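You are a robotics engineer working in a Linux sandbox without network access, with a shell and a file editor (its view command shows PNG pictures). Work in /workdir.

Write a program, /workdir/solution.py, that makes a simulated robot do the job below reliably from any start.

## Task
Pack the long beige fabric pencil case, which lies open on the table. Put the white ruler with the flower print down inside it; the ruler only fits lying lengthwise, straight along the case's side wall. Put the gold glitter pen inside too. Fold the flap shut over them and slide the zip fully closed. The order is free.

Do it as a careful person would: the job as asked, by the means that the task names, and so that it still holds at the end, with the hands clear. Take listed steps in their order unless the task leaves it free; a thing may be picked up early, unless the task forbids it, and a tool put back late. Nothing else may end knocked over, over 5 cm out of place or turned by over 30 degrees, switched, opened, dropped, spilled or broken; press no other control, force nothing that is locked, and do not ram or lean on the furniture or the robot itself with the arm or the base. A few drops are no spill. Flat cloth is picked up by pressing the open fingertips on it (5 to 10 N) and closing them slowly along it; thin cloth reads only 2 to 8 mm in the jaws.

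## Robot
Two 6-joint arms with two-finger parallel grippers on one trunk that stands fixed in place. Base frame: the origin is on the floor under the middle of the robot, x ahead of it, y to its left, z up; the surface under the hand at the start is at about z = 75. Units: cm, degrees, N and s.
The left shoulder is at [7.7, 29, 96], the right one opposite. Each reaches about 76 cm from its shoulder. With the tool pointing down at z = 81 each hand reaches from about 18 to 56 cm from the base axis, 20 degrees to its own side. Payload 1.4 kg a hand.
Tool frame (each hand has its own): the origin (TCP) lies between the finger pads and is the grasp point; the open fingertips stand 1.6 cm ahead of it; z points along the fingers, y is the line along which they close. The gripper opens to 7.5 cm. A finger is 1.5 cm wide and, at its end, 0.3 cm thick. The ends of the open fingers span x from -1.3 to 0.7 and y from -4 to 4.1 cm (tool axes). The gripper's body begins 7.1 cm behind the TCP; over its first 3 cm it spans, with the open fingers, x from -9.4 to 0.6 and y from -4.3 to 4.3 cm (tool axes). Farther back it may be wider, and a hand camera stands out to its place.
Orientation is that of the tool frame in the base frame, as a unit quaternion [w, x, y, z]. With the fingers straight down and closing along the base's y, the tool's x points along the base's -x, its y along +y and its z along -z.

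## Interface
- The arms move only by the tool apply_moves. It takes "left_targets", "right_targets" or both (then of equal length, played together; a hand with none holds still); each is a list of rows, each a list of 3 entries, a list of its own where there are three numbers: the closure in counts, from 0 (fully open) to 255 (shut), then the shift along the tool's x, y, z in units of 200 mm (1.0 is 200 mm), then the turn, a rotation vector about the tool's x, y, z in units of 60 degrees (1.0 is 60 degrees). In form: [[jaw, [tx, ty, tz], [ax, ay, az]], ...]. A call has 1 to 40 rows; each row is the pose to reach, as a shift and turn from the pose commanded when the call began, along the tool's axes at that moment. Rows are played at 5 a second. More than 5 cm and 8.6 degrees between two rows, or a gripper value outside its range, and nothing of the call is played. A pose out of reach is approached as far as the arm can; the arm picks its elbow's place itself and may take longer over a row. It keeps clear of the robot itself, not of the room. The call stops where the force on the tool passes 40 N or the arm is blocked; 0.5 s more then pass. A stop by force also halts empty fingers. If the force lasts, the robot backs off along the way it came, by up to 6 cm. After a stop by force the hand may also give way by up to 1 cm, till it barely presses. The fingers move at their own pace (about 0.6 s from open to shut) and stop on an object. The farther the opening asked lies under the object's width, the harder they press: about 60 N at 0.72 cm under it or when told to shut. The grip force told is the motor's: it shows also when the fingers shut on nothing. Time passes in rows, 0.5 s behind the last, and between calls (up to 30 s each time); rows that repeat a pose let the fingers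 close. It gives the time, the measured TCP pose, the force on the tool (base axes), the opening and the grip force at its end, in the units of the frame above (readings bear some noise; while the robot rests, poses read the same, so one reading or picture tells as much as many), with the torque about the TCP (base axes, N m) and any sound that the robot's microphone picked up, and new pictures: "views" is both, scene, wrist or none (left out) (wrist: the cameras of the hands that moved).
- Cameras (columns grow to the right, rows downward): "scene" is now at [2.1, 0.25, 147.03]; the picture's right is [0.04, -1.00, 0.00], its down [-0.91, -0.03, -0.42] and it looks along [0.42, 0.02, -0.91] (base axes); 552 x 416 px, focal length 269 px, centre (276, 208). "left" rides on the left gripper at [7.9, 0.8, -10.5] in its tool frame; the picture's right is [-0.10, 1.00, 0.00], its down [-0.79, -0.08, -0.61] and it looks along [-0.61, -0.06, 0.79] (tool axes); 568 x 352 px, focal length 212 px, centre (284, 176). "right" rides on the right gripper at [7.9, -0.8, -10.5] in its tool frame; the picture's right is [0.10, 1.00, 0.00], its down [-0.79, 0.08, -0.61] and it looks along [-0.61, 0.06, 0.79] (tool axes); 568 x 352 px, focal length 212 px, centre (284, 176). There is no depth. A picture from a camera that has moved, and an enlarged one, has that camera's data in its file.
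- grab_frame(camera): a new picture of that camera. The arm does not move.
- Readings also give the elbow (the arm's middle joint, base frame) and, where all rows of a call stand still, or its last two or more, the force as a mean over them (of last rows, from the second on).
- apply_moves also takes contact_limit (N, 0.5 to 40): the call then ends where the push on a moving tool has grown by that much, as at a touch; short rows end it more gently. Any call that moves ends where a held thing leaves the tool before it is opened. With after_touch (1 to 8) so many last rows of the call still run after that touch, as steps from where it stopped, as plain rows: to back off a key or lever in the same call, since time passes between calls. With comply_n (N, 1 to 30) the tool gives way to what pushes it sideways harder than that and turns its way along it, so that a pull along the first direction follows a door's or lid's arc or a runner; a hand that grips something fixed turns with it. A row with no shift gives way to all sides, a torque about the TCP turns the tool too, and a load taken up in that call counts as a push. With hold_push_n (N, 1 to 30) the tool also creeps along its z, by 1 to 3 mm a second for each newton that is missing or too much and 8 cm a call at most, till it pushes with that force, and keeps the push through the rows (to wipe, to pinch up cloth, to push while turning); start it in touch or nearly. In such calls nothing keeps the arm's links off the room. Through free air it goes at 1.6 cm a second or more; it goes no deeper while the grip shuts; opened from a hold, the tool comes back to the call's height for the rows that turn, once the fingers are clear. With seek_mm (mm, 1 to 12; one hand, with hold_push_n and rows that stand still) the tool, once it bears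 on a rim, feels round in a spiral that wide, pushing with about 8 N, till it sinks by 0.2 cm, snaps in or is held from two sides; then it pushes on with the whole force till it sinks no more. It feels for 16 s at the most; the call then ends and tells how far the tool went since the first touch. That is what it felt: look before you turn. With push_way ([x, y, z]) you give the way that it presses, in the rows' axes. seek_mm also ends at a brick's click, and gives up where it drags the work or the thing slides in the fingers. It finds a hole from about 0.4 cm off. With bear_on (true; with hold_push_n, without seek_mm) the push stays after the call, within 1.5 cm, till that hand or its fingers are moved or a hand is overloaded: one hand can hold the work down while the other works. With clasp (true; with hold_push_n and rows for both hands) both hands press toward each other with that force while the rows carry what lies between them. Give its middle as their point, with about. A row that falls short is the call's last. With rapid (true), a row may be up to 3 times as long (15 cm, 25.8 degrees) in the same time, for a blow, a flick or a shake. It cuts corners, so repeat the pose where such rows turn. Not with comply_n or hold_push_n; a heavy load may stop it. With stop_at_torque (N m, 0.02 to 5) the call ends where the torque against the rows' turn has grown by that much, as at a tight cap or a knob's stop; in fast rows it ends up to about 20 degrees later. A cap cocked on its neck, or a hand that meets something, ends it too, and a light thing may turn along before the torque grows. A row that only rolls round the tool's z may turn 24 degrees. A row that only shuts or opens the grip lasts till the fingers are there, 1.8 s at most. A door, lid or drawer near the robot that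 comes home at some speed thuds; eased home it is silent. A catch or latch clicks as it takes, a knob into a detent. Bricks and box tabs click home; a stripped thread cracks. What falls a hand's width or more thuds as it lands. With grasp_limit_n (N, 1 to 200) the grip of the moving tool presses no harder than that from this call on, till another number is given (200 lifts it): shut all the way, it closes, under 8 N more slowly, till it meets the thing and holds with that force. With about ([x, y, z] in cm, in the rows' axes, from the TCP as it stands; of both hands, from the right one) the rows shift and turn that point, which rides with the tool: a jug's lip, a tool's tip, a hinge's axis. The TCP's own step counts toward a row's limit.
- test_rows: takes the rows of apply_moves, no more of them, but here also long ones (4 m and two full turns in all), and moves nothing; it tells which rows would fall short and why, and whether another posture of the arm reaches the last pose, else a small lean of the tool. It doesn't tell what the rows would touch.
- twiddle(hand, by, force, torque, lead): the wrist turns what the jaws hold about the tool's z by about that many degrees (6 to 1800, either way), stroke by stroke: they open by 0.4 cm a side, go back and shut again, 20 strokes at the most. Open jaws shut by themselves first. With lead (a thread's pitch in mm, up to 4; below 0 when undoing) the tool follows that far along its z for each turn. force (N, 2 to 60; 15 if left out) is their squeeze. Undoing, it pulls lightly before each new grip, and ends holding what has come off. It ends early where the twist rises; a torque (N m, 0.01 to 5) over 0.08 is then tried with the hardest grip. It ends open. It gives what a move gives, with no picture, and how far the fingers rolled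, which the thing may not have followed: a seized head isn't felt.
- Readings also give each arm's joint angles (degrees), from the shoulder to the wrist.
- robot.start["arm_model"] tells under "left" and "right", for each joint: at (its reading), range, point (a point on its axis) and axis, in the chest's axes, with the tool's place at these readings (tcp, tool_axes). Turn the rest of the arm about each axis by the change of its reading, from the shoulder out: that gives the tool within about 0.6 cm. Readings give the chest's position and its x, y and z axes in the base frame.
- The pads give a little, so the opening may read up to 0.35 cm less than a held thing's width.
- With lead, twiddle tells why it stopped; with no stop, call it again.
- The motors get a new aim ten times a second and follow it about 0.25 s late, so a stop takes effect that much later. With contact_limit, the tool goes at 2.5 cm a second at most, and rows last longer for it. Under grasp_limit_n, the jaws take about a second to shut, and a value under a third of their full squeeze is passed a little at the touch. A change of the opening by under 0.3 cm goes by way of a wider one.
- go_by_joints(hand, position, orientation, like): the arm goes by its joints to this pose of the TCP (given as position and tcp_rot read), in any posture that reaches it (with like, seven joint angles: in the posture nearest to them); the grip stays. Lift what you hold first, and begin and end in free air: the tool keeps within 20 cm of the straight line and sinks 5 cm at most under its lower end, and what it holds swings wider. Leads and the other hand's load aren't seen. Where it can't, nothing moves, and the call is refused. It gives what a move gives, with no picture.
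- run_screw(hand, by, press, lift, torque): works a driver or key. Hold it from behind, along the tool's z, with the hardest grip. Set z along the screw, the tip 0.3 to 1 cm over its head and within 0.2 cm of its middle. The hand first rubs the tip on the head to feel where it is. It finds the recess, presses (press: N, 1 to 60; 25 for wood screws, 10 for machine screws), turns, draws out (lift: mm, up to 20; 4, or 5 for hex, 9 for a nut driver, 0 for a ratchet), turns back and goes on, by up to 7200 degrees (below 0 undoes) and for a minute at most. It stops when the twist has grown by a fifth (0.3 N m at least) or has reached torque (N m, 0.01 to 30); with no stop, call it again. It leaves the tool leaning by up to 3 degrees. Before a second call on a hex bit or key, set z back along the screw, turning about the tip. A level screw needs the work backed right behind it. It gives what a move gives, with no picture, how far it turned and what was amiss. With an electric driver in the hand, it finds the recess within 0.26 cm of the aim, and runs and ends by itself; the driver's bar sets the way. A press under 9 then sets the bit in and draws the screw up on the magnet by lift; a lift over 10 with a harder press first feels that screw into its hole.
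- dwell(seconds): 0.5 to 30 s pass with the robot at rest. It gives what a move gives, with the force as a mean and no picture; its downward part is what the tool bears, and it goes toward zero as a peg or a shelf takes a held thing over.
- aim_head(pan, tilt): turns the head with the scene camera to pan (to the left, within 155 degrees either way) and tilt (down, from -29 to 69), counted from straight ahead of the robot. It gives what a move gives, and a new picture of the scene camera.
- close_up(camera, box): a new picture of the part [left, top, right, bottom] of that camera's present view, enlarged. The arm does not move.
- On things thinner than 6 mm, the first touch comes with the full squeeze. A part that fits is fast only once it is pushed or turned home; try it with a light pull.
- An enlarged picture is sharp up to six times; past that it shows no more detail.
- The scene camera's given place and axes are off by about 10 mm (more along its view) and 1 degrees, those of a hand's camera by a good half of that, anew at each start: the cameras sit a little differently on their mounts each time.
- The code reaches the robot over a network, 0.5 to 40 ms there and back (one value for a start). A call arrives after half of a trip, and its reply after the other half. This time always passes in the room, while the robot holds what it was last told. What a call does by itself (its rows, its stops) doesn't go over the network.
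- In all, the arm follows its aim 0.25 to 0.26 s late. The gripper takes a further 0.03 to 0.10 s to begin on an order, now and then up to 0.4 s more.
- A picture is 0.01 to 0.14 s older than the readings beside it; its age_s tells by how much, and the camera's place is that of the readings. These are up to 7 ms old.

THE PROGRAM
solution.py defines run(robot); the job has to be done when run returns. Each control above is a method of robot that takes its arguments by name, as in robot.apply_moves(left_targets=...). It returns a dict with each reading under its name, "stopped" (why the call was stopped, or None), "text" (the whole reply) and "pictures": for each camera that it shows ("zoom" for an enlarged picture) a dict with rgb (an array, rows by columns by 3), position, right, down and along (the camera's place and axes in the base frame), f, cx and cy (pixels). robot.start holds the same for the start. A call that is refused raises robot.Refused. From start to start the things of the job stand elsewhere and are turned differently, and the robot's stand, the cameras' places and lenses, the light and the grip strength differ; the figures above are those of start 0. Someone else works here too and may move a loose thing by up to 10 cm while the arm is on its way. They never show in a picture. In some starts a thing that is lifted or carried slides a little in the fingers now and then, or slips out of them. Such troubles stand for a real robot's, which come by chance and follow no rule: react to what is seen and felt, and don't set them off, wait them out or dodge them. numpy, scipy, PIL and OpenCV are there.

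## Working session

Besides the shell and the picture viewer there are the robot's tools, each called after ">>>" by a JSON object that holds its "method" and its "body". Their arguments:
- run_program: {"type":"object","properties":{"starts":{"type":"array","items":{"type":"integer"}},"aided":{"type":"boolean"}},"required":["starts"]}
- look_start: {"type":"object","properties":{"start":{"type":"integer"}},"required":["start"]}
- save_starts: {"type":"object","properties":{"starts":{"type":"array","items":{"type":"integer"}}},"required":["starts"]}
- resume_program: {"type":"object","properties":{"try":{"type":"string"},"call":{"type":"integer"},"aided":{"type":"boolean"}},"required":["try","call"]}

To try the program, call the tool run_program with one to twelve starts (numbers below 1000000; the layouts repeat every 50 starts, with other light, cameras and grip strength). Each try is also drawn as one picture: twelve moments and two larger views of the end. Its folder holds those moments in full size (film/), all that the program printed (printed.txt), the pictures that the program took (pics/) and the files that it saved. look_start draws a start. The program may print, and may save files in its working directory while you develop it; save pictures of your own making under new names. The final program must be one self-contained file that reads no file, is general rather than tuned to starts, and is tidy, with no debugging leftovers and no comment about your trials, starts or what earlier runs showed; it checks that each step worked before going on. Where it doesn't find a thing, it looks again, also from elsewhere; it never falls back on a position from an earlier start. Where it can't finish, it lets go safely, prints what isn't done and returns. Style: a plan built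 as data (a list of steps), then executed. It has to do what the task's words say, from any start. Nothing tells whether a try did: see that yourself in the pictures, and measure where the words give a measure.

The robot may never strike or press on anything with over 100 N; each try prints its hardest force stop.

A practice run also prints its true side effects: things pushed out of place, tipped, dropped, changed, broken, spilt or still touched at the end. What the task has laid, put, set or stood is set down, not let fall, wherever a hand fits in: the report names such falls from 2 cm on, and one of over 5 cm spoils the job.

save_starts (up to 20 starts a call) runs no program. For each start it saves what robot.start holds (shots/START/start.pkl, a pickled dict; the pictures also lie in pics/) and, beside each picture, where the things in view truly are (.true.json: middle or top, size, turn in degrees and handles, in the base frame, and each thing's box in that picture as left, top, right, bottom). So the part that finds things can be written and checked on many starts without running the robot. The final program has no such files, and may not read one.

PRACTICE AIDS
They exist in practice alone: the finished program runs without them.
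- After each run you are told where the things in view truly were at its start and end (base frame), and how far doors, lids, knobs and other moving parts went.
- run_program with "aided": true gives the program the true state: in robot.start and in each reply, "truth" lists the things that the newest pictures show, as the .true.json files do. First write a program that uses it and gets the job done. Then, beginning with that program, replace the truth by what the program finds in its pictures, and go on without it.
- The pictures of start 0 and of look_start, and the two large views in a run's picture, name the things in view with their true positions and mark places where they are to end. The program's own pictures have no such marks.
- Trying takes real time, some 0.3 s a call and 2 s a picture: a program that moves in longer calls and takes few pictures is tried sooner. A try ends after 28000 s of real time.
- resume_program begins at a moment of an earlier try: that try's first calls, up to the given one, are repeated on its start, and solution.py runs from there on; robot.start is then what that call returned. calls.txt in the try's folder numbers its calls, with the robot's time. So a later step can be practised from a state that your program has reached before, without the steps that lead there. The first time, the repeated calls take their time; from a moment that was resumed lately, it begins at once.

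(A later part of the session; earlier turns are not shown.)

```bash
cd /workdir; cat src/g_close.py src/h_run.py src/z_dev.py; cat ex12.py
```

```text
from f_pack import *

NIB = [0.45, 0, TIP]
SLIDER_END = 8.55
STRETCHES = [(-3.0, 0), (0.5, 25), (3.5, 25), (SLIDER_END + 0.8, 50)]
UPRIGHT = [(abs(pitch) / 2 + abs(lean), turn(x=lean) @ turn(z=flip) @ hand(NIB[0], 0, 0, pitch))
           for flip in (0, 180) for pitch in range(-30, 41, 10) for lean in range(-24, 25, 8)]
LEANING = [(np.hypot(x, y) / 6, turn(x, y) @ turn(z=z) @ hand(0, 0, 0))
           for x in range(-56, 57, 14) for y in range(-56, 57, 14) for z in range(0, 360, 20) if np.hypot(x, y) < 60]


class Station:
    """A hand, and a way to hold it, for work at some spots on the case."""

    def __init__(self, job, arm, cost, stance, spots):
        self.job, self.arm, self.stance = job, arm, stance
        self.poses = [self.at(*spot) for spot in spots]
        self.rating = arm.ease(self.poses) - cost

    def at(self, x, y, z):
        """The tool's pose that puts the lowest point of its fingertips at this spot of the case."""
        return self.job.places['case'] @ shift(x, y, z) @ self.stance

    def spot(self):
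        """Where on the case the fingertips are."""
        return carry(inv(self.job.places['case']) @ self.arm.pose, NIB)

    def go_over(self, x, y):
        """Brings the open hand over this spot, and looks at the case from there."""
        self.arm.aim_jaws(7.5)
        self.arm.travel(self.at(x, y, 8.5))
        sight(self.job, self.arm, 'case', 2)

    def touch(self, x, gap, depth):
        """Sets the fingertips on the case's ridge, and presses this deep."""
        self.arm.aim_jaws(gap)
        self.arm.settle(self.at(x, 0, 5.3))
        self.arm.line(self.at(x, 0, 3.7), step=0.5, free=False)
        self.arm.press(depth, depth + 0.7)

    def leave(self):
        self.arm.line(shift(z=DESK + 9 - self.arm.goal[2, 3]) @ self.arm.goal, step=1.0, free=False)
        self.arm.park()


def stations(job, arms, stances, spots):
    """The stations that reach all these spots."""
    every = (Station(job, arm, cost, stance, spots) for arm in arms for cost, stance in stances
             if carry(stance, Arm.HOUSING)[:, 2].min() > 0.5)
    return [station for station in every if station.rating > -np.inf]


def side_views(job):
    """Hands, with poses in which their cameras show the whole zip aslant from its side; the best come first."""
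    case, views = job.places['case'], {}
    for arm, (cost, stance) in itertools.product(job.arms, LEANING):
        pose = case @ shift(z=4) @ stance @ shift(x=-1.5, z=-7.5)
        eye = (inv(case) @ pose @ arm.mount)[:3, 3] - [0, 0, 4]
        ends = carry(inv(pose @ arm.mount) @ case, [(-9.5, 0, 4.5), (9.5, 0, 4.5)])
        slant = np.degrees(np.arctan2(eye[1], eye[2]))
        if abs(abs(slant) - 43) < 10 and (abs(ends[:, :2] / ends[:, 2:] + [0, 0.45]) < [1.15, 0.27]).all() and arm.height(pose) > 7.5:
            rating = arm.ease([pose]) - abs(abs(slant) - 43) - abs(eye[0] - 2) - apart(arm.pose, pose)[0] / 8
            views.setdefault((arm, slant > 0), []).append((rating, arm, pose))
    ranked = sorted(map(best, views.values()), key=lambda view: -view[0])
    return [(arm, pose) for rating, arm, pose in ranked if rating > -np.inf]


def slider_signs(view, case, xs):
    """How clearly the two ends of the slider's tab stand out against the fabric behind, if its middle is at these xs."""
    eye = carry(inv(case), view.pose[:3, 3]) - [0, 0, 4]

    def rise(xs):
        points = prism(xs, [(-eye[1] / eye[2] * up, 4.65) for up in np.arange(-0.3, 0.35, 0.1)]).reshape(len(xs), -1, 3)
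        colours = np.log(sample(view.soft, view.project(carry(case, points))) + 12)
        return gaussian_filter(colours, (2.8, 0, 0), order=(1, 0, 0)).reshape(len(xs), -1)

    rear, front = rise(xs - 0.72), rise(xs + 0.72)
    overhangs = xs + 0.72 + (xs - eye[0]) * 0.65 / eye[2] > 8.8
    return np.sqrt(np.maximum(np.where(overhangs, 0.4 * (rear * rear).mean(1), -(rear * front).mean(1)), 0))


def inspect_case(job):
    """Looks at the case from its side. Returns where along it the slider is, or None while the flap is open."""
    xs, signs = np.arange(-7.8, 8.8, 0.05), 0
    for arm, pose in side_views(job):
        job.other(arm).park()
        arm.aim_jaws(7.5)
        arm.travel(pose)
        view, shape = sight(job, arm, 'case', 5)
        case = job.places['case']
        flap, cover = (np.median(sample(view.tone, view.project(carry(case, prism(range(-6, 7), [(y, 4)])))))
                       for y in (-1.0, 1.0))
        print('flap', shape is SHUT_CASE, round(flap / cover, 2), 'eye', carry(inv(case), view.pose[:3, 3]))  # DEV
        if shape is OPEN_CASE or flap < 0.7 * cover:
            return None
        view = arm.look(box_around(view, carry(case, prism((-9.5, 9.5), [(0, 4), (0, 5)])), 1.05, 95))
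        signs = signs + slider_signs(view, case, xs)
        x = xs[signs.argmax()]
        dev_slider(job, view, x, signs.max(), signs[abs(xs - x) > 1.8].max())  # DEV
        if signs.max() > 1.5 * signs[abs(xs - x) > 1.8].max():
            return x
    raise Trouble('the slider is not seen')


def fold_flap(job):
    """Sweeps the flap up by closing the fingers round the case, then presses it down."""
    if inspect_case(job) is not None:
        return
    found = stations(job, job.arms, UPRIGHT, [(0, -1, 1.2), (0, -1, 8.5)])
    require(found, 'the case is out of reach')
    station = max(found, key=lambda station: station.rating)
    arm, at = station.arm, station.at
    print('station', station.rating, arm.side, rotation_vector(station.stance).round())  # DEV
    job.other(arm).park()
    station.go_over(0, -0.9)
    arm.settle(at(0, -0.9, 5.5))
    arm.line(at(0, -0.9, 1.5), step=1.0)
    for gap, y in ((6.8, -0.7), (6.1, -0.45), (5.4, -0.2), (5.4, 0)):
        arm.aim_jaws(gap)
        arm.line(at(0, y, 1.5), free=False)
    arm.grip(0, 10)
    note(job, 'squeezed', arm)  # DEV
    arm.grip(6.5)
    arm.line(at(0, 0, 6), step=1.0)
    arm.grip(0)
    arm.settle(at(0, -1.7, 6))
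    arm.line(at(0, -1.5, 4.6), at(0, -1.1, 3.4), step=0.5, free=False)
    note(job, 'pressed', arm)  # DEV
    arm.line(at(0, -1.1, 9), step=1.0, free=False)
    require(inspect_case(job) is not None, 'the flap is not shut')


def plan_stretch(job, start):
    """A station that draws the slider on from the start, and how far; and one that holds the case down, and where."""
    def drawers(arm, end):
        for station in stations(job, [arm], UPRIGHT, [(start, 0, 8.5), (end, 0, 8.5), (start, 0, 4), (end + 1, 0, 4)]):
            coming = [shift(-3, 9 * SIDES[arm.side], 2) @ pose for pose in station.poses[:2]]
            yield station, np.vstack([arm.balls(pose) for pose in station.poses + coming])

    def holders(arm, x):
        return [(station, x, arm.balls(station.at(x, 0, 4))) for station in stations(job, [arm], LEANING, [(x, 0, 2.5), (x, 0, 8.5)])]

    ways = []
    for arm in job.arms:
        holds = [hold for x in (-8, -4.5, 8) for hold in holders(job.other(arm), x)]
        for end, merit in STRETCHES:
            for (drawer, a), (holder, x, b) in itertools.product(drawers(arm, end), holds):
                if end > min(start + 1.5, SLIDER_END) and not start - 4 < x < end + 4:
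                    room = (cdist(a[:, :3], b[:, :3]) - a[:, 3:] - b[:, 3]).min()
                    if room > 0.5:
                        ways.append((merit + drawer.rating + holder.rating / 2 + 10 * min(room, 2.5), drawer, end, holder, x))
                        ROOM[ways[-1][1:]] = room  # DEV
    require(ways, 'the zip is out of reach')
    _, drawer, end, holder, hold = best(ways)  # DEV
    print(f'stretch {start:.1f} {end:.1f} hold {hold} room {ROOM[best(ways)[1:]]:.1f}', drawer.arm.side, round(drawer.rating), dev_stance(drawer), 'holder', round(holder.rating), dev_stance(holder))  # DEV
    return best(ways)[1:]


def draw_slider(job, start):
    """One hand holds the case down; the other pinches the slider and draws it on. Tells whether that was to its stop."""
    drawer, end, holder, hold = plan_stretch(job, start)
    arm = drawer.arm
    arm.park()
    holder.go_over(hold, 0)
    holder.touch(hold, 0, 1.8)
    note(job, f'held {holder.spot()}', holder.arm)  # DEV
    drawer.go_over(start, 0)
    drawer.touch(start, 2.0, 0.45 + abs(drawer.stance[2, 1]))
    with contextlib.suppress(Trouble):
        arm.grip(0, 30)
    note(job, f'pinched {drawer.spot()}', arm); dev_holder(holder, arm)  # DEV
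    require(0.2 < arm.gap < 0.8, 'the fingers missed the slider')
    along = job.places['case'][:3, 0]
    aim = drawer.spot()[0] + end - start
    arm.line(shift(*(end - start) * along) @ arm.goal, step=0.5, free=False)
    note(job, f'drawn {drawer.spot()}', arm); dev_holder(holder, arm)  # DEV
    arm.line(shift(*np.clip(aim - drawer.spot()[0], 0, 1.5) * along) @ arm.goal, step=0.5, free=False)
    note(job, f'tugged {drawer.spot()}', arm); dev_holder(holder, arm)  # DEV
    require(arm.gap > 0.2, 'the slider slipped out')
    arm.line(shift(*0.7 * (arm.miss() @ along) * along) @ arm.goal, step=0.5, free=False)
    arm.grip(2.2)
    drawer.leave()
    holder.leave()
    note(job, 'zipped', arm)  # DEV
    return end > SLIDER_END


def close_zip(job):
    """Closes the zip stretch by stretch, until the slider has been drawn against its stop and is seen there."""
    home = False
    for _ in range(7):
        x = inspect_case(job)
        if x is None:
            fold_flap(job)
        elif home and x > SLIDER_END - 0.45:
            return
        else:
            home = draw_slider(job, x)
    raise Trouble('the slider does not go all the way')
from g_close import *


def clear_hands(job):
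    """Lays down what the hands still hold, and takes them away from the things."""
    for arm in job.arms:
        arm.reply = job.robot.dwell(seconds=0.5)
        arm.load = arm.load if arm.holds else None
    for arm in sorted(job.arms, key=lambda arm: arm.load is not None):
        with contextlib.suppress(Trouble):
            if arm.height(arm.pose) < 13:
                if not arm.load:
                    arm.grip(arm.gap + 1)
                arm.goal = arm.pose
                arm.line(arm.goal @ shift(z=-5), step=1.0, free=False)
        with contextlib.suppress(Trouble):
            arm.line(shift(z=max(CARRY_HEIGHT - arm.height(arm.goal), 0)) @ arm.goal)
        if arm.load:
            set_down(job, arm)
        arm.park()


PLAN = [('find the case, the ruler and the pen', survey, 3),
        ('measure the arms against the case', calibrate, 4),
        ('put the ruler into the case', pack_ruler, 25),
        ('put the pen into the case', pack_pen, 15),
        ('fold the flap shut', fold_flap, 4),
        ('close the zip', close_zip, 8),
        ('take the hands away', clear_hands, 3)]


def attempt(job, task, step, tries):
    """Does a step; after a trouble it clears the hands, looks at the desk anew and tries again."""
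    for count in range(tries):
        try:
            if count:
                clear_hands(job)
                survey(job)
            step(job)
            return True
        except (Trouble, job.robot.Refused) as trouble:
            print(f'Trying to {task}: {trouble}')
            say(f'[{job.arms[0].reply["t"]:.0f}|{job.arms[1].reply["t"]:.0f}] {step.__name__}: {str(trouble)[:100]}'); dev_trouble(job)  # DEV
    return False


def run(robot):
    job = Job(robot)
    dev_start(job)  # DEV
    for index, (task, step, tries) in enumerate(PLAN):
        if not attempt(job, task, step, tries):
            attempt(job, *PLAN[-1])
            print('Not done:', '; '.join(task for task, _, _ in PLAN[index:-1]))
            dev_end(job)  # DEV
            return
    print('The ruler and the pen are in the case, and its zip is closed.')
    dev_end(job)  # DEV
import pickle
np.set_printoptions(precision=2,suppress=True,linewidth=170)
NAMES={'ruler':'floral ruler','pen':'glitter pen','case':'pencil case'}
KNOWN={}; LOG=[]
say=print
def print(*a):
    with open('log.txt','a') as f: say(*a,file=f)
def truth(job):
    r=job.robot.test_rows(left_targets=[[0,[0,0,0],[0,0,0]]]); now={}
    for t in r.get('truth') or []:
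        if 'top' not in t: now[t['name']]=t
    KNOWN.update(now); return now
def true_case():
    c=KNOWN['pencil case']; return shift(*c['centre'])@turn(z=c['yaw'])@shift(z=-2)
def centre(job,name): return np.array([0,0,{'ruler':.1,'pen':.55,'case':2}[name]])
def note(job,tag,arm,name=None):
    T=truth(job); name=name or arm.load; s=f"  [{arm.reply['t']:.0f}s] {tag} {arm.side[0]} gap {arm.gap:.2f} miss {arm.miss()}"
    if 'pencil case' in KNOWN:
        C=true_case()
        if name and NAMES[name] in T:
            t=T[NAMES[name]]; s+=f" | {name} in case {carry(inv(C),t['centre'])} z{np.array(t['foot_top_z'])-75} yaw {(t['yaw']-KNOWN['pencil case']['yaw']+90*(name=='ruler')+90)%180-90:.0f} tilt {t['tilt']}"
            if arm.load: s+=f" err(tool) {carry(inv(arm.pose),t['centre'])-carry(arm.held,centre(job,name))}"
        if 'pencil case' in T:
            c=T['pencil case']; d=inv(job.places['case'])@C; s+=f" | case {d[:3,3]} {rotation_vector(d)[2]:.0f} t{c['tilt']}"
        s+=''.join(f" {n[12:]} {T[n]['now']}" for n in ('pencil case flap','pencil case zip') if n in T)
    print(s)
def dev_draw(view,shape,pose,tag):
    rel=inv(view.pose)@pose; P,n=outline(view,rel,shape,.4); u=view.pixels(carry(rel,P)); im=view.rgb.astype(np.uint8)[:,:,::-1].copy()
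    for p,k,o in zip(u,n,view.sees(u)):
        if o: cv2.line(im,tuple((p*16).astype(int)),tuple(((p+k*2.5)*16).astype(int)),(0,255,0),1,cv2.LINE_AA,4)
    cv2.imwrite(f'v{len(LOG):02d}_{tag}.jpg',im)
def dev_sight(job,arm,name,view,quality,pose,shape):
    T=truth(job); t=T.get(NAMES[name]); d=inv(job.places[name])@pose
    print(f"  sight {name} {arm.side[0]} q {quality:.2f} change {d[:3,3]} {rotation_vector(d)}",'err '+str(carry(inv(pose),t['centre'])-centre(job,name)) if t else '')
    dev_draw(view,shape,pose,name)
    LOG.append(dict(kind='sight',name=name,side=arm.side,rgb=view.rgb.astype(np.uint8),cam=view.pose,f=view.f,tool=arm.pose,gap=arm.gap,load=arm.load,held=arm.held,guess=job.places[name],pose=pose,truth=T))
def dev_load(arm,view,quality,pose):
    job=JOB[0]
    T=truth(job); t=T.get(NAMES[arm.load]); d=inv(arm.pose@arm.held)@pose
    print(f"  load {arm.side[0]} q {quality:.2f} change {d[:3,3]} {rotation_vector(d)}",'err '+str(carry(inv(pose),t['centre'])-centre(job,arm.load)) if t else '')
    dev_draw(view,SHAPES[arm.load][0],pose,'load')
    LOG.append(dict(kind='load',name=arm.load,side=arm.side,rgb=view.rgb.astype(np.uint8),cam=view.pose,f=view.f,tool=arm.pose,gap=arm.gap,held=arm.held,pose=pose,truth=T))
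def dev_end(job):
    pickle.dump(LOG,open('log.pkl','wb'))
    job.robot.aim_head(pan=150,tilt=-20)

JOB=[]
def dev_start(job): JOB.append(job)
def dev_trouble(job):
    T=truth(job)
    if 'pencil case' in KNOWN:
        for n in ('ruler','pen'):
            if NAMES[n] in T and n in job.loose:
                t=T[NAMES[n]]; print(f"    {n} at {np.array(t['centre'])} in case {carry(inv(true_case()),t['centre'])} z{np.array(t['foot_top_z'])-75} yaw {(t['yaw']-KNOWN['pencil case']['yaw']+90*(n=='ruler')+90)%180-90:.0f} tilt {t['tilt']}")
def dev_slider(job,view,x,a,b):
    truth(job); z=KNOWN.get('pencil case zip',{}).get('now',np.nan)
    print(f'  slider {x:.2f} true {8.55-z:.2f} sign {a:.3f} {b:.3f}')
    LOG.append(dict(kind='slider',rgb=view.rgb.astype(np.uint8),cam=view.pose,f=view.f,centre=view.centre,pose=job.places['case'],zip=z,x=x))
def dev_stance(s):
    z=-s.stance[:3,2]; return f"[lean {np.degrees(np.arctan2(z[0],z[2])):.0f} {np.degrees(np.arctan2(z[1],z[2])):.0f} cam {np.degrees(np.arctan2(s.stance[1,0],s.stance[0,0])):.0f}]"
def dev_holder(holder,arm):
    old=holder.arm.reply; holder.arm.reply=arm.reply
    print(f"      holder {holder.spot()} F {np.array(arm.reply[holder.arm.side+'_ft_force'])} drawer F {np.array(arm.reply[arm.side+'_ft_force'])}"); holder.arm.reply=old
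ROOM={}


_leave=Station.leave
COUNT=[0]
def leave(self):
    COUNT[0]+=1
    if COUNT[0]==4:
        o=self.job.other(self.arm); s=self.arm.side
        r=self.job.robot.dwell(seconds=1.0); print('   before stop',r[s+'_position'],r[s+'_ft_force'])
        try: o.send([shift(z=k*1.0)@o.command for k in range(1,8)],contact_limit=0.5)
        except Trouble as t: print('   provoked',str(t)[:150])
        r=self.job.robot.dwell(seconds=1.0); print('   after stop',r[s+'_position'],r[s+'_ft_force'])
        r=self.job.robot.apply_moves(**{s+'_targets':[[255,[0,0,0],[0,0,0]]]*3}); print('   after null move',r[s+'_position'],r[s+'_ft_force'])
    _leave(self)
Station.leave=leave
PLAN=PLAN[:2]+PLAN[4:]
```

```bash
cd /workdir; cat src/b_vision.py src/d_find.py
```

```text
from a_base import *
from scipy.ndimage import gaussian_filter


class View:
    """A picture, with the pose of its camera."""

    def __init__(self, picture, pose=None):
        self.rgb = picture['rgb'].astype(np.float32)
        self.f, self.centre = picture['f'], np.array([picture['cx'], picture['cy']]) - 0.5
        axes = np.array([picture['right'], picture['down'], picture['along']]).T
        self.pose = frame(picture['position'], Rotation.from_matrix(axes).as_matrix()) if pose is None else pose
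        self.soft = cv2.GaussianBlur(self.rgb, (0, 0), 0.7)
        self.tone = self.soft @ np.float32([1.5, 0.0, -0.5])
        self.clear = np.ones(self.tone.shape, np.uint8)

    def pixels(self, points):
        """Where points given in the camera's frame show."""
        return points[..., :2] / np.maximum(points[..., 2:], 0.5) * self.f + self.centre

    def project(self, points):
        return self.pixels(carry(inv(self.pose), points))

    def hide(self, points, margin=4):
        """Marks what this convex body covers as not to be used."""
        hull = cv2.convexHull(self.project(points).round().astype(np.int32))
        cv2.fillConvexPoly(self.clear, hull, 0)
        cv2.polylines(self.clear, [hull], True, 0, 2 * margin)

    def hide_balls(self, balls):
        for middle, radius in zip(carry(inv(self.pose), balls[:, :3]), balls[:, 3]):
            if middle[2] > radius:
                cv2.circle(self.clear, self.pixels(middle).astype(int).tolist(), int(self.f * radius / middle[2]), 0, -1)

    def sees(self, pixels):
        return sample(self.clear, pixels, cv2.INTER_NEAREST, cv2.BORDER_CONSTANT) > 0

    def likeness(self, shape, pose):
        """How much more each pixel's colour belongs inside the shape's silhouette than around it, from 0 to 1."""
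        inside = np.zeros_like(self.clear)
        for body in shape:
            cv2.fillConvexPoly(inside, cv2.convexHull(self.pixels(carry(pose, body)).round().astype(np.int32)), 1)
        depth = cv2.distanceTransform(inside, cv2.DIST_L2, 3) - cv2.distanceTransform(1 - inside, cv2.DIST_L2, 3)
        red, green, blue = np.log(self.soft + 12).transpose(2, 0, 1)
        colour = np.ravel_multi_index(np.int32([(red + green + blue) * 8 / 3 - 20, (red - blue) * 25 + 14,
                                                (red + blue - 2 * green) * 12 + 6]), (25, 40, 12), mode='clip')
        shares = []
        for zone in (depth > min(2, depth.max() / 3), (depth < -4) & (depth > -28)):
            counts = np.bincount(colour[zone & (self.clear > 0)], minlength=12000).reshape(25, 40, 12)
            shares.append(gaussian_filter(counts / max(counts.sum(), 1), 1.0).ravel() + 2e-5)
        return cv2.GaussianBlur(np.float32(shares[0] / sum(shares))[colour], (0, 0), 0.8)


def slope(image, pixels, normals, width=1.0):
    """How much the image rises over the width against the normals."""
    along = normals[..., ::-1] * [1.5, -1.5]
    return sum(sample(image, pixels + k * along - width / 2 * normals) - sample(image, pixels + k * along + width / 2 * normals)
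               for k in (-1, 0, 1)) / 3


def sample(image, pixels, how=cv2.INTER_LINEAR, border=cv2.BORDER_REPLICATE):
    grid = np.float32(pixels).reshape(len(pixels), -1, 2)
    return cv2.remap(image, grid, None, how, borderMode=border).reshape(np.shape(pixels)[:-1] + image.shape[2:])


def along_chain(view, pose, chain, spacing):
    """Points on a chain of corners, and the normals to its right in the picture."""
    chain = np.asarray(chain, float)
    lengths = np.r_[0, np.cumsum(norm(np.diff(chain, axis=0), axis=1))]
    marks = np.arange(spacing / 2, lengths[-1], spacing)
    points, ahead = (np.stack([np.interp(marks + d, lengths, c) for c in chain.T], 1) for d in (0, 0.01))
    way = view.pixels(carry(pose, ahead)) - view.pixels(carry(pose, points))
    return points, way[:, ::-1] * [1, -1] / np.maximum(norm(way, axis=1, keepdims=True), 1e-9)


def outline(view, pose, bodies, spacing=0.3):
    """Points on the silhouette of convex bodies, with the outward normals in the picture."""
    corners = [np.float32(view.pixels(carry(pose, body))) for body in bodies]
    orders = [cv2.convexHull(c, returnPoints=False).ravel() for c in corners]
    points, normals = [], []
    for k, (body, order) in enumerate(zip(bodies, orders)):
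        p, n = along_chain(view, pose, body[np.r_[order, order[0]]], spacing)
        keep = np.ones(len(p), bool)
        for j in set(range(len(bodies))) - {k}:
            hull = corners[j][orders[j]]
            keep &= [cv2.pointPolygonTest(hull, tuple(u), True) < -1 for u in view.pixels(carry(pose, p)) + 3 * n]
        points.append(p[keep])
        normals.append(n[keep])
    return np.vstack(points), np.vstack(normals)


def fit(view, edges, strength, pose_of, spread, reaches, x=None):
    """Moves a model onto the picture's edges, searching as far as the reaches (pixels), one after the other.

    pose_of(x) is the model's pose in the camera's frame, with x about zero within spread. edges(pose) gives
    points on its edges with their normals, and strength(pixels, normals) rates an edge there from 0 to 1.
    Returns x, whose last entry is how far the edges bleed outward, and the share of the points that lie on one.
    """
    spread = np.r_[spread, 0.6]
    x = np.zeros(len(spread)) if x is None else x
    for reach in reaches:
        pose, steps = pose_of(x[:-1]), np.arange(-reach - 0.5, reach + 0.6, 0.5)
        points, normals = edges(pose)
        base = view.pixels(carry(pose, points)) + x[-1] * normals
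        seen = view.sees(base)
        if seen.sum() < 12:
            return x, 0.0
        points, normals = points[seen], normals[seen]
        profile = strength(base[seen, None] + steps[:, None] * normals[:, None], normals[:, None])

        def across(x):
            return (view.pixels(carry(pose_of(x[:-1]), points)) * normals).sum(1) + x[-1]

        middle = profile[:, 1:-1]
        peaks = np.where((middle >= profile[:, :-2]) & (middle > profile[:, 2:]), middle, 0)
        rows, best = np.arange(len(points)), (peaks * np.exp(-(steps[1:-1] / reach) ** 2)).argmax(1)
        a, b, c = (profile[rows, best + k] for k in range(3))
        found = across(x) + steps[best + 1] + np.clip(0.25 * (a - c) / np.minimum(a - 2 * b + c, -1e-6), -0.25, 0.25)
        trust = np.clip(3 * peaks[rows, best] - 0.3, 0, 1)
        jacobian = np.stack([(across(x + 1e-3 * d) - across(x)) / 1e-3 for d in np.eye(len(x))], 1)
        for _ in range(3):
            miss = found - across(x)
            weight = trust / (1 + (miss / (0.3 + 0.3 * reach)) ** 2) / (2 + 0.1 * reach ** 2)
            x = x + np.linalg.solve(jacobian.T * weight @ jacobian + np.diag(spread ** -2.0),
                                    jacobian.T @ (weight * miss) - x / spread ** 2)
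    return x, float(np.mean(trust * (abs(found - across(x)) < 1.0 + view.f / 500)))


MOUNTS = {'left': shift(7.925, 0.756, -10.435) @ turn(-28.44, -31.38, 91.77),
          'right': shift(7.906, -0.772, -10.452) @ turn(-30.58, -27.73, 81.12)}
FINGER = np.array([[-4.47, 0, -4.2], [-0.84, 0, 1.21], [-0.05, 0, 1.5], [0.5, 0.15, 1.72], [0.5, 0.32, 1.55],
                   [0.5, 0.81, -1.1], [0.5, 2.2, -4.45]])


def finger(sign, gap):
    """The outline of a finger as its hand's camera sees it, in the tool's frame."""
    return (FINGER + [0, gap / 2, 0]) * [1, sign, 1]


def find_mount(side, pictures):
    """The camera's place on the hand, from the edges of the open fingers that all these pictures share."""
    views = [View(picture) for picture in pictures]
    logs = [np.log(cv2.GaussianBlur(v.rgb, (0, 0), 0.8) + 15) for v in views]

    def strength(pixels, normals):
        slopes = [norm(sample(log, pixels + 0.5 * normals) - sample(log, pixels - 0.5 * normals), axis=-1) for log in logs]
        return np.mean([s / (s + 0.1) for s in slopes], axis=0)

    def edges(pose):
        chains = [along_chain(views[0], pose, finger(sign, 7.5)[::sign], 0.2) for sign in (1, -1)]
        return [np.vstack(part) for part in zip(*chains)]

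    points, normals = edges(inv(MOUNTS[side]))
    shifts = np.array(list(itertools.product(np.arange(-1.2, 1.3, 0.1), np.arange(-1.2, 1.3, 0.1), np.arange(-1.6, 1.7, 0.4))))
    scores = strength(views[0].pixels(carry(inv(MOUNTS[side]), points[::2]) - shifts[:, None]), normals[::2]).mean(1)
    rough = MOUNTS[side] @ shift(*shifts[scores.argmax()])

    def mount(x):
        return rough @ shift(*x[:3]) @ turn(*x[3:6])

    x, quality = fit(views[0], edges, strength, lambda x: inv(mount(x)), [0.5] * 3 + [0.4] * 3, (4, 3, 2, 2, 1.5))
    return mount(x), quality


def fingers(gap):
    return np.vstack([finger(sign, gap) for sign in (1, -1)])


def hand_view(picture, tool, mount, gap):
    """A hand camera's picture, with the gripper masked."""
    view = View(picture, tool @ mount)
    for sign in (1, -1):
        view.hide(carry(tool, np.vstack([finger(sign, gap), [0.5, sign * (gap / 2 + 3.0), -6.0], [-4.5, sign * gap / 2, -6.0]])))
    view.clear[max(int(view.project(carry(tool, [0.6, 0, -5.0]))[1]), 0):] = 0
    return view


def prism(xs, section):
    return np.array([[x, y, z] for x in xs for y, z in section])


def rounded(half_width, half_height, middle, power=2.0, count=20):
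    angles = np.linspace(0, 2 * np.pi, count, endpoint=False)
    ring = np.stack([np.cos(angles), np.sin(angles)], 1)
    return ring / (abs(ring) ** power).sum(1, keepdims=True) ** (1 / power) * [half_width, half_height] + [0, middle]


BODY = np.vstack([prism((-9.2, 9.2), rounded(2.39, 2.05, 2.02, 3.6)), prism((-7.7, 7.7), rounded(2.44, 2.09, 2.02, 3.6))])
FLAP = prism((-7.92, 7.92), [(-2.62, 2.67), (-3.32, 3.33), (-3.97, 4.76)])
RULER = prism((-8.2, 8.2), [(-1.55, 0), (1.55, 0), (1.55, 0.2), (-1.55, 0.2)])
BARREL = prism((-6.1, 6.1), rounded(0.55, 0.55, 0.55, count=12))
PEN_ENDS = prism((-7.45, 7.45), rounded(0.24, 0.24, 0.55, count=8))
OPEN_CASE, SHUT_CASE = [BODY, FLAP], [BODY]
SHAPES = {'case': [OPEN_CASE, SHUT_CASE], 'ruler': [[RULER]], 'pen': [[BARREL, PEN_ENDS]]}
CORNERS = {name: np.vstack(shapes[0]) for name, shapes in SHAPES.items()}


def rough_places(view, shape, guess, span, yaws, count=3, cell=0.2):
    """The best matches (score, place) of the shape, on the desk within span (x, y) of the guess and turned by a yaw."""
    level = DESK + np.vstack(shape)[:, 2].mean()
    rim = int(15 / cell)
    nx, ny = (int(s / cell) + rim for s in span)
    grid = np.mgrid[-nx:nx + 1, -ny:ny + 1].transpose(1, 2, 0) * cell + guess[:2, 3]
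    pixels = view.project(np.dstack([grid, np.full(grid.shape[:2], level)]))
    slopes = np.stack(np.gradient(cv2.GaussianBlur(sample(view.tone, pixels), (0, 0), 1.0)), -1) * view.sees(pixels)[..., None]
    slopes = cv2.GaussianBlur(np.float32(slopes / (norm(slopes, axis=-1, keepdims=True) + 6)), (0, 0), 0.2 / cell)
    eye, maps = view.pose[:3, 3], []

    def on_level(pixels):
        rays = np.c_[(pixels - view.centre) / view.f, np.ones(len(pixels))] @ view.pose[:3, :3].T
        return (eye + rays * (level - eye[2]) / np.minimum(rays[:, 2:], -1e-3))[:, :2]

    for yaw in yaws:
        pose = inv(view.pose) @ guess @ turn(z=yaw)
        points, normals = outline(view, pose, shape, 0.7)
        pixels = view.pixels(carry(pose, points))
        spots = on_level(pixels)
        tangents = on_level(pixels + 0.1 * normals[:, ::-1] * [1, -1]) - spots
        inward = tangents[:, ::-1] * [1, -1] / np.maximum(norm(tangents, axis=1, keepdims=True), 1e-9)
        inward *= -np.sign((inward * (on_level(pixels + 0.1 * normals) - spots)).sum(1, keepdims=True))
        cells = np.clip(np.round((spots - guess[:2, 3]) / cell).astype(int) + rim, 0, 2 * rim)
        maps.append(sum(slopes[i:i + 2 * (nx - rim) + 1, j:j + 2 * (ny - rim) + 1] @ np.float32(n)
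                        for (i, j), n in zip(cells, inward)) / len(cells))
    maps, places, near = np.array(maps), [], int(1.5 / cell)
    for _ in range(count):
        k, i, j = np.unravel_index(maps.argmax(), maps.shape)
        places.append((float(maps[k, i, j]), shift((i - nx + rim) * cell, (j - ny + rim) * cell) @ guess @ turn(z=yaws[k])))
        maps[np.cos(np.radians(np.subtract(yaws, yaws[k]))) > 0.9, max(i - near, 0):i + near, max(j - near, 0):j + near] = -1
    return places


def match(view, shape, pose_of, spread, reach=16):
    """Fits the shape first to where its colours end, then to the sharp edges. Returns x and the quality."""
    def by_colour(pixels, normals):
        return slope(likeness, pixels, normals, 3.0)

    def by_step(pixels, normals):
        middle = pixels[:, [pixels.shape[1] // 2]]
        step = slope(view.soft, middle, normals, 5.0)
        rise = (slope(view.soft, pixels, normals) * step).sum(-1) / (norm(step, axis=-1) + 1e-3)
        return rise / (abs(rise) + 6) * np.clip(2 * slope(likeness, middle, normals, 6.0) + 0.2, 0, 1)

    def edges(pose):
        return outline(view, pose, shape)

    x = np.zeros(len(spread) + 1)
    for reaches in ((reach, reach, 0.7 * reach), (0.7 * reach, reach / 2, 6, 4, 3, 3)):
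        likeness = view.likeness(shape, pose_of(x[:-1]))
        x, _ = fit(view, edges, by_colour, pose_of, spread, reaches, x)
    return fit(view, edges, by_step, pose_of, spread, (2.5, 2, 2), x)


def refine(view, shape, guess, spread, reach=12):
    """Fits the shape's pose, which may shift and turn from the guess by the spread. Returns quality and pose."""
    def moved(x):
        return guess @ shift(*x[:3]) @ turn(*x[3:6])

    x, quality = match(view, shape, lambda x: inv(view.pose) @ moved(x), spread, reach)
    return quality, moved(x)


def search(view, shape, guess, spread, span=3.0, yaws=range(-9, 10, 3)):
    """The best fit of a shape that lies on the desk near the guess."""
    starts = [start for _, start in rough_places(view, shape, guess, (span, span), yaws, 2)] + [guess]
    return max((refine(view, shape, start, spread) for start in starts), key=lambda found: found[0])
from c_arm import *
from scipy.optimize import least_squares


def best(ways):
    """The way with the highest rating, which is its first entry."""
    return max(ways, key=lambda way: way[0])


def heading(pose):
    return np.degrees(np.arctan2(pose[1, 0], pose[0, 0]))


def level(pose):
    """The pose without its tilt."""
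    return shift(*pose[:3, 3]) @ turn(z=heading(pose))


class Job:
    """What is known of the robot and of the things on the desk."""

    def __init__(self, robot):
        self.robot = robot
        self.arms = [Arm(robot, side) for side in SIDES]
        self.loose = ['case', 'ruler', 'pen']
        self.places = {}
        self.scene, self.scene_error = None, np.eye(4)

    def other(self, arm):
        return self.arms[1 - self.arms.index(arm)]


def box_around(view, points, margin, least):
    """The part of the picture around these points, for a close-up at least this many pixels wide."""
    pixels, size = view.project(points), np.array(view.tone.shape[::-1])
    half = size * np.clip(max(np.ptp(pixels, axis=0) / size) * margin, least / size[0], 1) / 2
    middle = np.clip((pixels.min(0) + pixels.max(0)) / 2, half, size - half)
    return np.r_[middle - half, middle + half].astype(int).tolist()


def find_on_desk(job, view, name):
    """The thing's place in the scene camera's view, checked in a close-up, or None."""
    yaws = np.arange(0, 360, 6) if name == 'case' else np.arange(0, 180, 4)
    if name == 'case' and name in job.places:
        yaws = heading(job.places[name]) + np.arange(-60, 61, 6)
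    for shape in SHAPES[name]:
        rough = [p for y in (-30, 0, 30) for p in rough_places(view, shape, shift(42, y, DESK), (20, 15), yaws, 3, 0.3)]
        found = []
        for score, guess in sorted(rough, key=lambda p: -p[0])[:3]:
            box = box_around(view, carry(guess, CORNERS[name]), 1.6, 110)
            close = View(job.robot.close_up(camera='scene', box=box)['pictures']['zoom'])
            quality, pose = refine(close, shape, guess, [1, 1, 0.01, 0.01, 0.01, 4])
            found.append((quality + score, pose))
            if quality + score > 1.7:
                break
        print('survey', name, [round(f[0], 2) for f in found])  # DEV
        rating, pose = best(found)
        if rating > 1.4:
            return pose
    return None


def survey(job):
    """Finds the things that lie on the desk with the scene camera, turning the head if one is missing."""
    for arm in job.arms:
        arm.park()
    found = {}
    for pan, tilt in ((0, 62), (25, 55), (-25, 55)):
        view = View(job.robot.aim_head(pan=pan, tilt=tilt)['pictures']['scene'])
        job.scene = job.scene if pan else view
        for name in job.loose:
            if found.get(name) is None:
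                found[name] = find_on_desk(job, view, name)
            if found[name] is not None:
                view.hide(carry(found[name], CORNERS[name]), 1)
                job.places[name] = job.scene_error @ found[name]
        missing = [name for name in job.loose if found[name] is None]
        if not missing:
            return
    raise Trouble(f'the {missing[0]} is not seen on the desk')


def viewpoints(arm, case, count=5):
    """Poses that show the arm the whole case, with joint angles as unlike as can be."""
    poses = [shift(*case[:3, 3]) @ turn(x, y) @ turn(z=z) @ hand(-3.5, 0, 14.5)
             for x in range(-45, 46, 15) for y in range(-45, 46, 15) for z in range(0, 360, 30) if np.hypot(x, y) < 55]
    poses = [pose for pose in poses if arm.height(pose) > 9.5 and arm.ease([pose]) > 10]
    require(poses, f'the {arm.side} hand can get no view of the case')
    angles = np.array([arm.joints(pose) for pose in poses]) * [1, 1, 1, 1, 1, 0.5]
    chosen = [int(np.argmin([pose[2, 2] for pose in poses]))]
    while len(chosen) < count:
        chosen.append(int(norm(angles[:, None] - angles[chosen], axis=2).min(1).argmax()))
    return [poses[k] for k in sorted(chosen, key=lambda k: angles[k, 5])]


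def calibrate(job):
    """Measures the hand cameras' places and the joints' offsets from views of the case, and the case's place."""
    shots = []
    for arm in job.arms:
        for pose in viewpoints(arm, job.places['case']):
            arm.travel(pose)
            shots.append((arm, arm.angles, arm.picture()))
        arm.park()
        arm.mount, quality = find_mount(arm.side, [picture for owner, _, picture in shots if owner is arm])
        print('mount', round(quality, 2))  # DEV
        require(quality > 0.6, f'the {arm.side} camera does not show its fingers')

    def sightings(case, offsets, spread, span):
        for arm, angles, picture in shots:
            k = job.arms.index(arm)
            tool = place(arm.side, angles + offsets[k])
            quality, pose = search(hand_view(picture, tool, arm.mount, 7.5), OPEN_CASE, case, spread, span)
            yield quality, k, angles, inv(tool) @ pose

    def misses(x):
        case = guess @ shift(*x[12:14]) @ turn(z=x[14])
        for quality, k, angles, seen in found:
            miss = shift(z=-2) @ inv(case) @ place(job.arms[k].side, angles + x[6 * k:6 * k + 6]) @ seen @ shift(z=2)
            yield np.r_[miss[:3, 3] / 0.2, rotation_vector(miss) / [1.2, 0.7, 0.4]] * np.clip(5 * quality - 3.5, 0.05, 1)

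    ends = [job.places['case'] @ turn(z=z) for z in (0, 180)]
    found, guess = max(((list(sightings(case, np.zeros((2, 6)), [2, 2, 1, 3, 3, 4], 5)), case) for case in ends),
                       key=lambda pair: sum(sighting[0] for sighting in pair[0]))
    prior = np.r_[np.tile([0.8, 1.8, 2.0, 2.3, 1.2, 2.0], 2), 1.5, 1.5, 2.0]
    for again in (True, False):
        x = least_squares(lambda x: np.r_[np.ravel(list(misses(x))), x / prior], np.zeros(15), loss='soft_l1').x
        case, offsets = guess @ shift(*x[12:14]) @ turn(z=x[14]), x[:12].reshape(2, 6)
        print('calibration', x.round(1), 'q', np.round([f[0] for f in found], 2), 'res', np.sqrt(np.mean(np.square(list(misses(x))), 1)).round(1))  # DEV
        if again:
            found = list(sightings(case, offsets, [0.5, 0.5, 0.5, 2, 2, 1.5], 0.6))
    require(np.median([sighting[0] for sighting in found]) > 0.8 and np.median(np.abs(list(misses(x)))) < 1.5,
            'the views of the case do not agree')
    job.scene_error = shift(*case[:3, 3] - guess[:3, 3])
    job.places = {name: job.scene_error @ pose for name, pose in job.places.items()} | {'case': case}
    for arm, own in zip(job.arms, offsets):
        arm.offsets = own
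        arm.goal = arm.pose


def sight(job, arm, name, span=3.0):
    """Takes the thing's place from the hand's camera. Returns the view and the shape that fits."""
    view = arm.look()
    if arm.load:
        view.hide(carry(arm.pose @ arm.held, CORNERS[arm.load]), 8)
    view.hide_balls(job.other(arm).balls(job.other(arm).pose))
    quality, pose, shape = best((*search(view, shape, job.places[name], [1, 1, 0.25, 0.7, 0.7, 3], span), shape)
                                for shape in SHAPES[name])
    dev_sight(job, arm, name, view, quality, pose, shape)  # DEV
    require(quality > 0.7, f'the {name} is not where it was')
    job.places[name] = level(pose)
    return view, shape


def measure_load(arm, viewer, spread):
    """Measures, with the viewer's camera, how the thing lies in the arm's hand."""
    view = viewer.look()
    if viewer is not arm:
        view.hide(carry(arm.pose, fingers(arm.gap)))
    quality, pose = refine(view, SHAPES[arm.load][0], arm.pose @ arm.held, spread, 20)
    dev_load(arm, view, quality, pose)  # DEV
    require(quality > 0.6, f'the {arm.load} is not seen in the hand')
    arm.held = inv(arm.pose) @ pose
```

```bash
cd /workdir; cat src/e_carry.py src/f_pack.py; cat lg.py; ls runs | tail -12
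```

```text
from d_find import *

CARRY_HEIGHT = 7.0
PITCHES = (-10, 0, 10, 20, 30)
Grasp = collections.namedtuple('Grasp', 'along opening width force')
GRASPS = {'ruler': Grasp(0.0, 4.7, 3.0, 18), 'pen': Grasp(-4.5, 3.5, 1.0, 25)}


def clearance(job, points):
    """How far the points stay from the case and its open flap."""
    local = carry(inv(job.places['case']), points)
    return norm(np.maximum(np.maximum([-9.2, -4.0, -1.0] - local, local - [9.2, 2.4, 4.8]), 0), axis=1).min()


def room_around(job, name, pose):
    """How far a thing in this pose is from the other things, seen from above."""
    def axis(pose):
        return carry(pose, np.outer(np.linspace(-8, 8, 9), [1, 0, 0]))[:, :2]

    return min(norm(axis(pose)[:, None] - axis(job.places[other]), axis=2).min() for other in job.loose if other != name)


def rate_pick(job, arm, name, lying, along, pitch):
    """How well the arm can grip a thing that lies so, at this point along it and with the hand pitched so."""
    poses = [lying @ hand(along - back, 0, z, pitch) for back, z in ((0, 0), (0, -1), (2, 4), (3, 10))]
    if clearance(job, carry(poses[0], np.vstack([fingers(GRASPS[name].opening), arm.HOUSING]))) < 0.15:
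        return -np.inf
    return arm.ease(poses) - abs(pitch) / 2


def pick(job, arm, name, flip, along, pitch):
    """Grips the thing across its width with the fingertips on the desk, and lifts it."""
    grasp = GRASPS[name]
    job.places[name] = job.places[name] @ turn(z=flip)

    def above(z, back=0):
        return job.places[name] @ hand(along - back, 0, z, pitch)

    arm.aim_jaws(7.5)
    arm.travel(above(10, 3))
    sight(job, arm, name, 5)
    arm.settle(above(3.5, 2))
    sight(job, arm, name)
    require(apart(arm.goal, above(3.5, 2))[0] < 1.5, f'the {name} has moved')
    arm.aim_jaws(grasp.opening)
    arm.settle(above(1.5))
    arm.line(above(-0.4), step=0.6, free=False)
    arm.press(0.7, 1.5)
    arm.grip(0, grasp.force)
    require(abs(arm.gap - grasp.width) < 0.4, f'the fingers missed the {name}')
    arm.load, arm.held, arm.width = name, inv(hand(along, 0, 0, pitch)), arm.gap
    note(job, 'gripped', arm)  # DEV
    arm.follow(between(arm.goal, above(1.2), 0.7, 5) + between(above(1.2), above(CARRY_HEIGHT), 2, 5))
    note(job, 'lifted', arm)  # DEV
    require(arm.holds, f'the {name} slipped out')


def clutter(job, spot):
    """How much the colours vary where a thing would lie at this spot."""
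    points = carry(inv(job.scene_error) @ spot, np.mgrid[-10:11, -4:5, 0:1].reshape(3, -1).T)
    colours = sample(job.scene.soft, job.scene.project(points))
    return abs(colours - np.median(colours, 0)).max()


def set_down(job, arm, rate=lambda spot: 0):
    """Lays what the hand holds on a bare part of the desk."""
    name = arm.load

    def rated(spot, lean):
        pose = spot @ turn(x=lean) @ inv(arm.held)
        pose = shift(z=-arm.height(pose)) @ pose
        ease = arm.ease([pose, shift(z=CARRY_HEIGHT) @ pose])
        if ease < 0 or clearance(job, carry(pose, arm.HOUSING)) < 1:
            return -np.inf, spot, pose
        return ease + rate(spot) - clutter(job, spot) / 3 - apart(pose, arm.pose)[0] / 4, spot, pose

    lean = min((0, 65, -65), key=lambda lean: (turn(x=lean) @ inv(arm.held))[2, 2])
    spots = [shift(x, y, DESK) @ turn(z=z) for x in range(34, 47, 4) for y in range(-28, 29, 4) for z in range(0, 360, 30)]
    rating, spot, pose = best(rated(spot, lean) for spot in spots if room_around(job, name, spot) > 9)
    print('set down', name, round(rating) if rating > -1e9 else rating, spot[:2, 3], round(heading(spot)), lean)  # DEV
    require(rating > -np.inf, f'there is no place to lay the {name}')
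    arm.travel(shift(z=CARRY_HEIGHT) @ pose)
    arm.line(shift(z=0.5) @ pose)
    arm.press(0.4, 2.5)
    arm.load, job.places[name] = None, spot
    arm.grip(arm.gap + 1.5)
    arm.line(shift(z=CARRY_HEIGHT + 2) @ pose)
    arm.park()


def choose_way(job, name, puts):
    """The best of the puts (rating, arm, pitch, ...), with the end to pick the thing by.

    Where none goes with the way the thing lies, the thing is first laid where one does.
    """
    def rated(lying):
        return best((put[0] + rate_pick(job, put[1], name, lying @ turn(z=flip), GRASPS[name].along, put[2])
                     - abs(heading(lying @ turn(z=flip))) / 30, flip, put) for put in puts for flip in (0, 180))

    puts = [put for put in puts if put[0] > -np.inf]
    require(puts, 'the case is out of reach')
    if rated(job.places[name])[0] == -np.inf:
        rating, arm, *way = best((rate_pick(job, arm, name, job.places[name] @ turn(z=flip), along, pitch) - abs(along),
                                  arm, flip, along, pitch)
                                 for arm in job.arms for flip in (0, 180) for along in (0, -3, 3, -5.5, 5.5) for pitch in PITCHES)
        print('relay', name, rating, arm.side, way)  # DEV
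        require(rating > -np.inf, f'the {name} is out of reach')
        pick(job, arm, name, *way)
        set_down(job, arm, lambda spot: rated(spot)[0])
    rating, flip, put = rated(job.places[name])
    print(name, 'plan', round(rating), flip, put[1].side, put[2:])  # DEV
    return flip, *put[1:]


def on_edge(giver):
    """From the ruler's frame to one whose z runs across its face toward the hand that takes it from the giver."""
    return shift(z=0.1) @ turn(x=90 * SIDES[giver.side])


def face_grip(pitch):
    return hand(-4, 0, 0.35, pitch)


def meeting_place(job, giver, gives, taker, takes):
    """Where both hands, gripping so, can hold the ruler: near where it lies, and over the bare desk."""
    def rated(pose):
        near = norm(pose[:2, 3] - job.places['ruler'][:2, 3]) / 3 + 3 * max(9 - room_around(job, 'ruler', pose), 0)
        grips = [(giver, [pose @ gives, pose @ gives @ shift(x=1, z=-9)]), (taker, [pose @ takes, pose @ takes @ shift(z=-8)])]
        if min(carry(poses[0], arm.HOUSING)[:, 2].min() for arm, poses in grips) < DESK + 6.5:
            return -np.inf, pose
        return min(arm.ease(poses) for arm, poses in grips) - near, pose

    rating, pose = best(rated(shift(x, y, DESK + z) @ turn(z=yaw) @ turn(y=-tilt) @ turn(x=-roll * SIDES[giver.side]))
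                        for z in (8.5, 12) for x in (42, 37, 47) for y in range(-30, 31, 6) for yaw in (0, -20, 20)
                        for tilt in (0, -15, 15) for roll in (45, 33, 57))
    print('meeting', rating, pose[:3, 3], rotation_vector(pose).round(), 'room', room_around(job, 'ruler', pose))  # DEV
    require(rating > -np.inf, 'the hands can not meet')
    return pose


def take_ruler(job, giver, flip, pitch, taker_pitch):
    """Picks the ruler up by its edges and passes it to the other hand, which grips its faces."""
    taker, takes = job.other(giver), on_edge(giver) @ face_grip(taker_pitch)
    meeting = meeting_place(job, giver, hand(0, 0, 0, pitch), taker, takes)
    waiting, sign = meeting @ takes @ shift(z=-8), SIDES[taker.side]
    waiting[1, 3] = sign * max(sign * waiting[1, 3], sign * job.places['ruler'][1, 3] + 24, sign * meeting[1, 3] + 18)
    taker.aim_jaws(2.5)
    if taker.ease([waiting]) > 0:
        taker.travel(waiting)
    pick(job, giver, 'ruler', flip, 0, pitch)
    giver.travel(meeting @ inv(giver.held))
    measure_load(giver, giver, [1, 0.03, 0.2, 0.3, 4, 0.3])
    taker.travel(giver.pose @ giver.held @ takes @ shift(z=-8))
    giver.reply = taker.reply
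    require(giver.holds, 'the ruler slipped out')
    grip = giver.pose @ giver.held @ takes
    taker.settle(grip @ shift(z=-2.5), 0.3)
    taker.settle(grip, step=1.0)
    note(job, 'met', giver)  # DEV
    taker.grip(0.9)
    with contextlib.suppress(Trouble):
        taker.grip(0, 25)
    if taker.gap > 0.3:
        taker.grip(0)
    require(0.05 < taker.gap < 0.3, 'the second hand missed the ruler')
    taker.load, taker.held, taker.width = 'ruler', inv(takes), taker.gap
    giver.load = None
    giver.grip(6)
    note(job, 'taken', taker)  # DEV
    giver.aim_jaws(7.5)
    giver.line(giver.goal @ shift(z=-4), giver.goal @ shift(x=1, z=-9))
    taker.reply = giver.reply
    measure_load(taker, giver, [1, 0.6, 0.3, 1, 1, 4])
    giver.park()
    return taker
from e_carry import *


def slot(case, roll, flip):
    """The middle of the case's opening, leaning by the roll."""
    return case @ shift(0, -0.97, 3.5) @ turn(x=-roll) @ turn(z=flip)


def ruler_path(case, roll, flip):
    """Poses of the ruler on edge: one end dips in and slides home, the other follows, and it goes down."""
    floor = -3.05 / np.cos(np.radians(roll))
    corners = ((-7.2, 5.0, 10), (-7.2, 1.5, 10), (-7.2, -0.9, 10), (-8.45, -0.9, 10), (-8.5, -0.9, 0), (-8.3, floor, 0))
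    return [slot(case, roll, flip) @ shift(x, 0, z) @ turn(y=-tilt) @ shift(8.2, 0, 1.55) for x, z, tilt in corners]


def pen_path(case, roll, flip):
    """Poses of the pen, gripped near its high end, on the way down until the low end is just over the floor."""
    return [slot(case, roll, flip) @ shift(-4.5, 0, z) @ turn(y=11) @ shift(4.5, 0, -0.55) for z in (7.5, 3.8, 1.8, -0.1)]


def put_in(job, arm, path, roll, opening):
    """Brings the load along the path into the case, lets go of it there and draws the fingers out."""
    name = arm.load
    arm.travel(path()[0])
    sight(job, arm, 'case')
    _, over, *way, down = path()
    arm.settle(over, 0.2)
    note(job, 'over', arm)  # DEV
    for poses in (way, [down]):
        arm.line(*poses, step=0.7, free=False)
        note(job, 'in', arm)  # DEV
        require(arm.holds, f'the {name} slipped out')
        require(arm.miss()[2] < 0.7, f'the {name} does not go in')
    arm.load = None
    arm.grip(opening)
    out = slot(job.places['case'], roll, 0)[:3, 2]
    arm.line(shift(*3 * out) @ arm.goal, step=0.6, free=False)
    arm.aim_jaws(7.5)
    arm.line(shift(*7 * out) @ arm.goal)
    note(job, 'let go', arm, name)  # DEV
    arm.park()
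    job.loose.remove(name)


def pack_ruler(job):
    """Puts the ruler into the case on its edge, leaning so that it lies down on its print where the arms allow."""
    def puts(giver):
        for (roll, cost), flip, pitch in itertools.product(((-18, 0), (-10, 2), (-28, 5), (10, 2)), (0, 180), (15, 5, 25, 35)):
            ease = job.other(giver).ease([pose @ face_grip(pitch) for pose in ruler_path(job.places['case'], roll, flip)])
            print_up = SIDES[giver.side] * np.cos(np.radians(flip)) * roll < 0
            yield ease - cost - abs(pitch - 15) / 3 - 30 * print_up, roll, flip, pitch

    ways = [(rating, giver, pitch, *put) for giver in job.arms for rating, *put in [best(puts(giver))] for pitch in PITCHES]
    end, giver, pitch, roll, flip, taker_pitch = choose_way(job, 'ruler', ways)
    taker = take_ruler(job, giver, end, pitch, taker_pitch)
    put_in(job, taker, lambda: [pose @ inv(taker.held @ on_edge(giver)) for pose in ruler_path(job.places['case'], roll, flip)],
           roll, 0.8)


def pack_pen(job):
    """Lowers the pen into the case, one end first."""
    def puts(arm, pitch):
        for (roll, cost), flip in itertools.product(((-20, 0), (-10, 3), (-28, 3), (0, 7), (10, 12)), (0, 180)):
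            poses = [pose @ hand(along, 0, 0, pitch) for pose in pen_path(job.places['case'], roll, flip)]
            yield arm.ease(poses) - cost, arm, pitch, roll, flip

    along = GRASPS['pen'].along
    end, arm, pitch, roll, flip = choose_way(job, 'pen', [best(puts(arm, pitch)) for arm in job.arms for pitch in PITCHES])
    pick(job, arm, 'pen', end, along, pitch)
    put_in(job, arm, lambda: [pose @ inv(arm.held) for pose in pen_path(job.places['case'], roll, flip)], roll, 1.6)
import sys,re
for d in sys.argv[2:]:
    print('==',d)
    for l in open(d+'/log.txt'):
        if re.search(sys.argv[1],l):
            l=re.sub(r'\s+',' ',l); l=re.sub(r'\[ ','[',l); l=re.sub(r' \]',']',l); l=re.sub(r'(\d\.\d\d)\d+',r'\1',l); print(l[:210])
025_start127
025_start131
025_start141
025_start152
025_start153
025_start159
026_start128
026_start131
026_start136
026_start142
026_start152
026_start153
```

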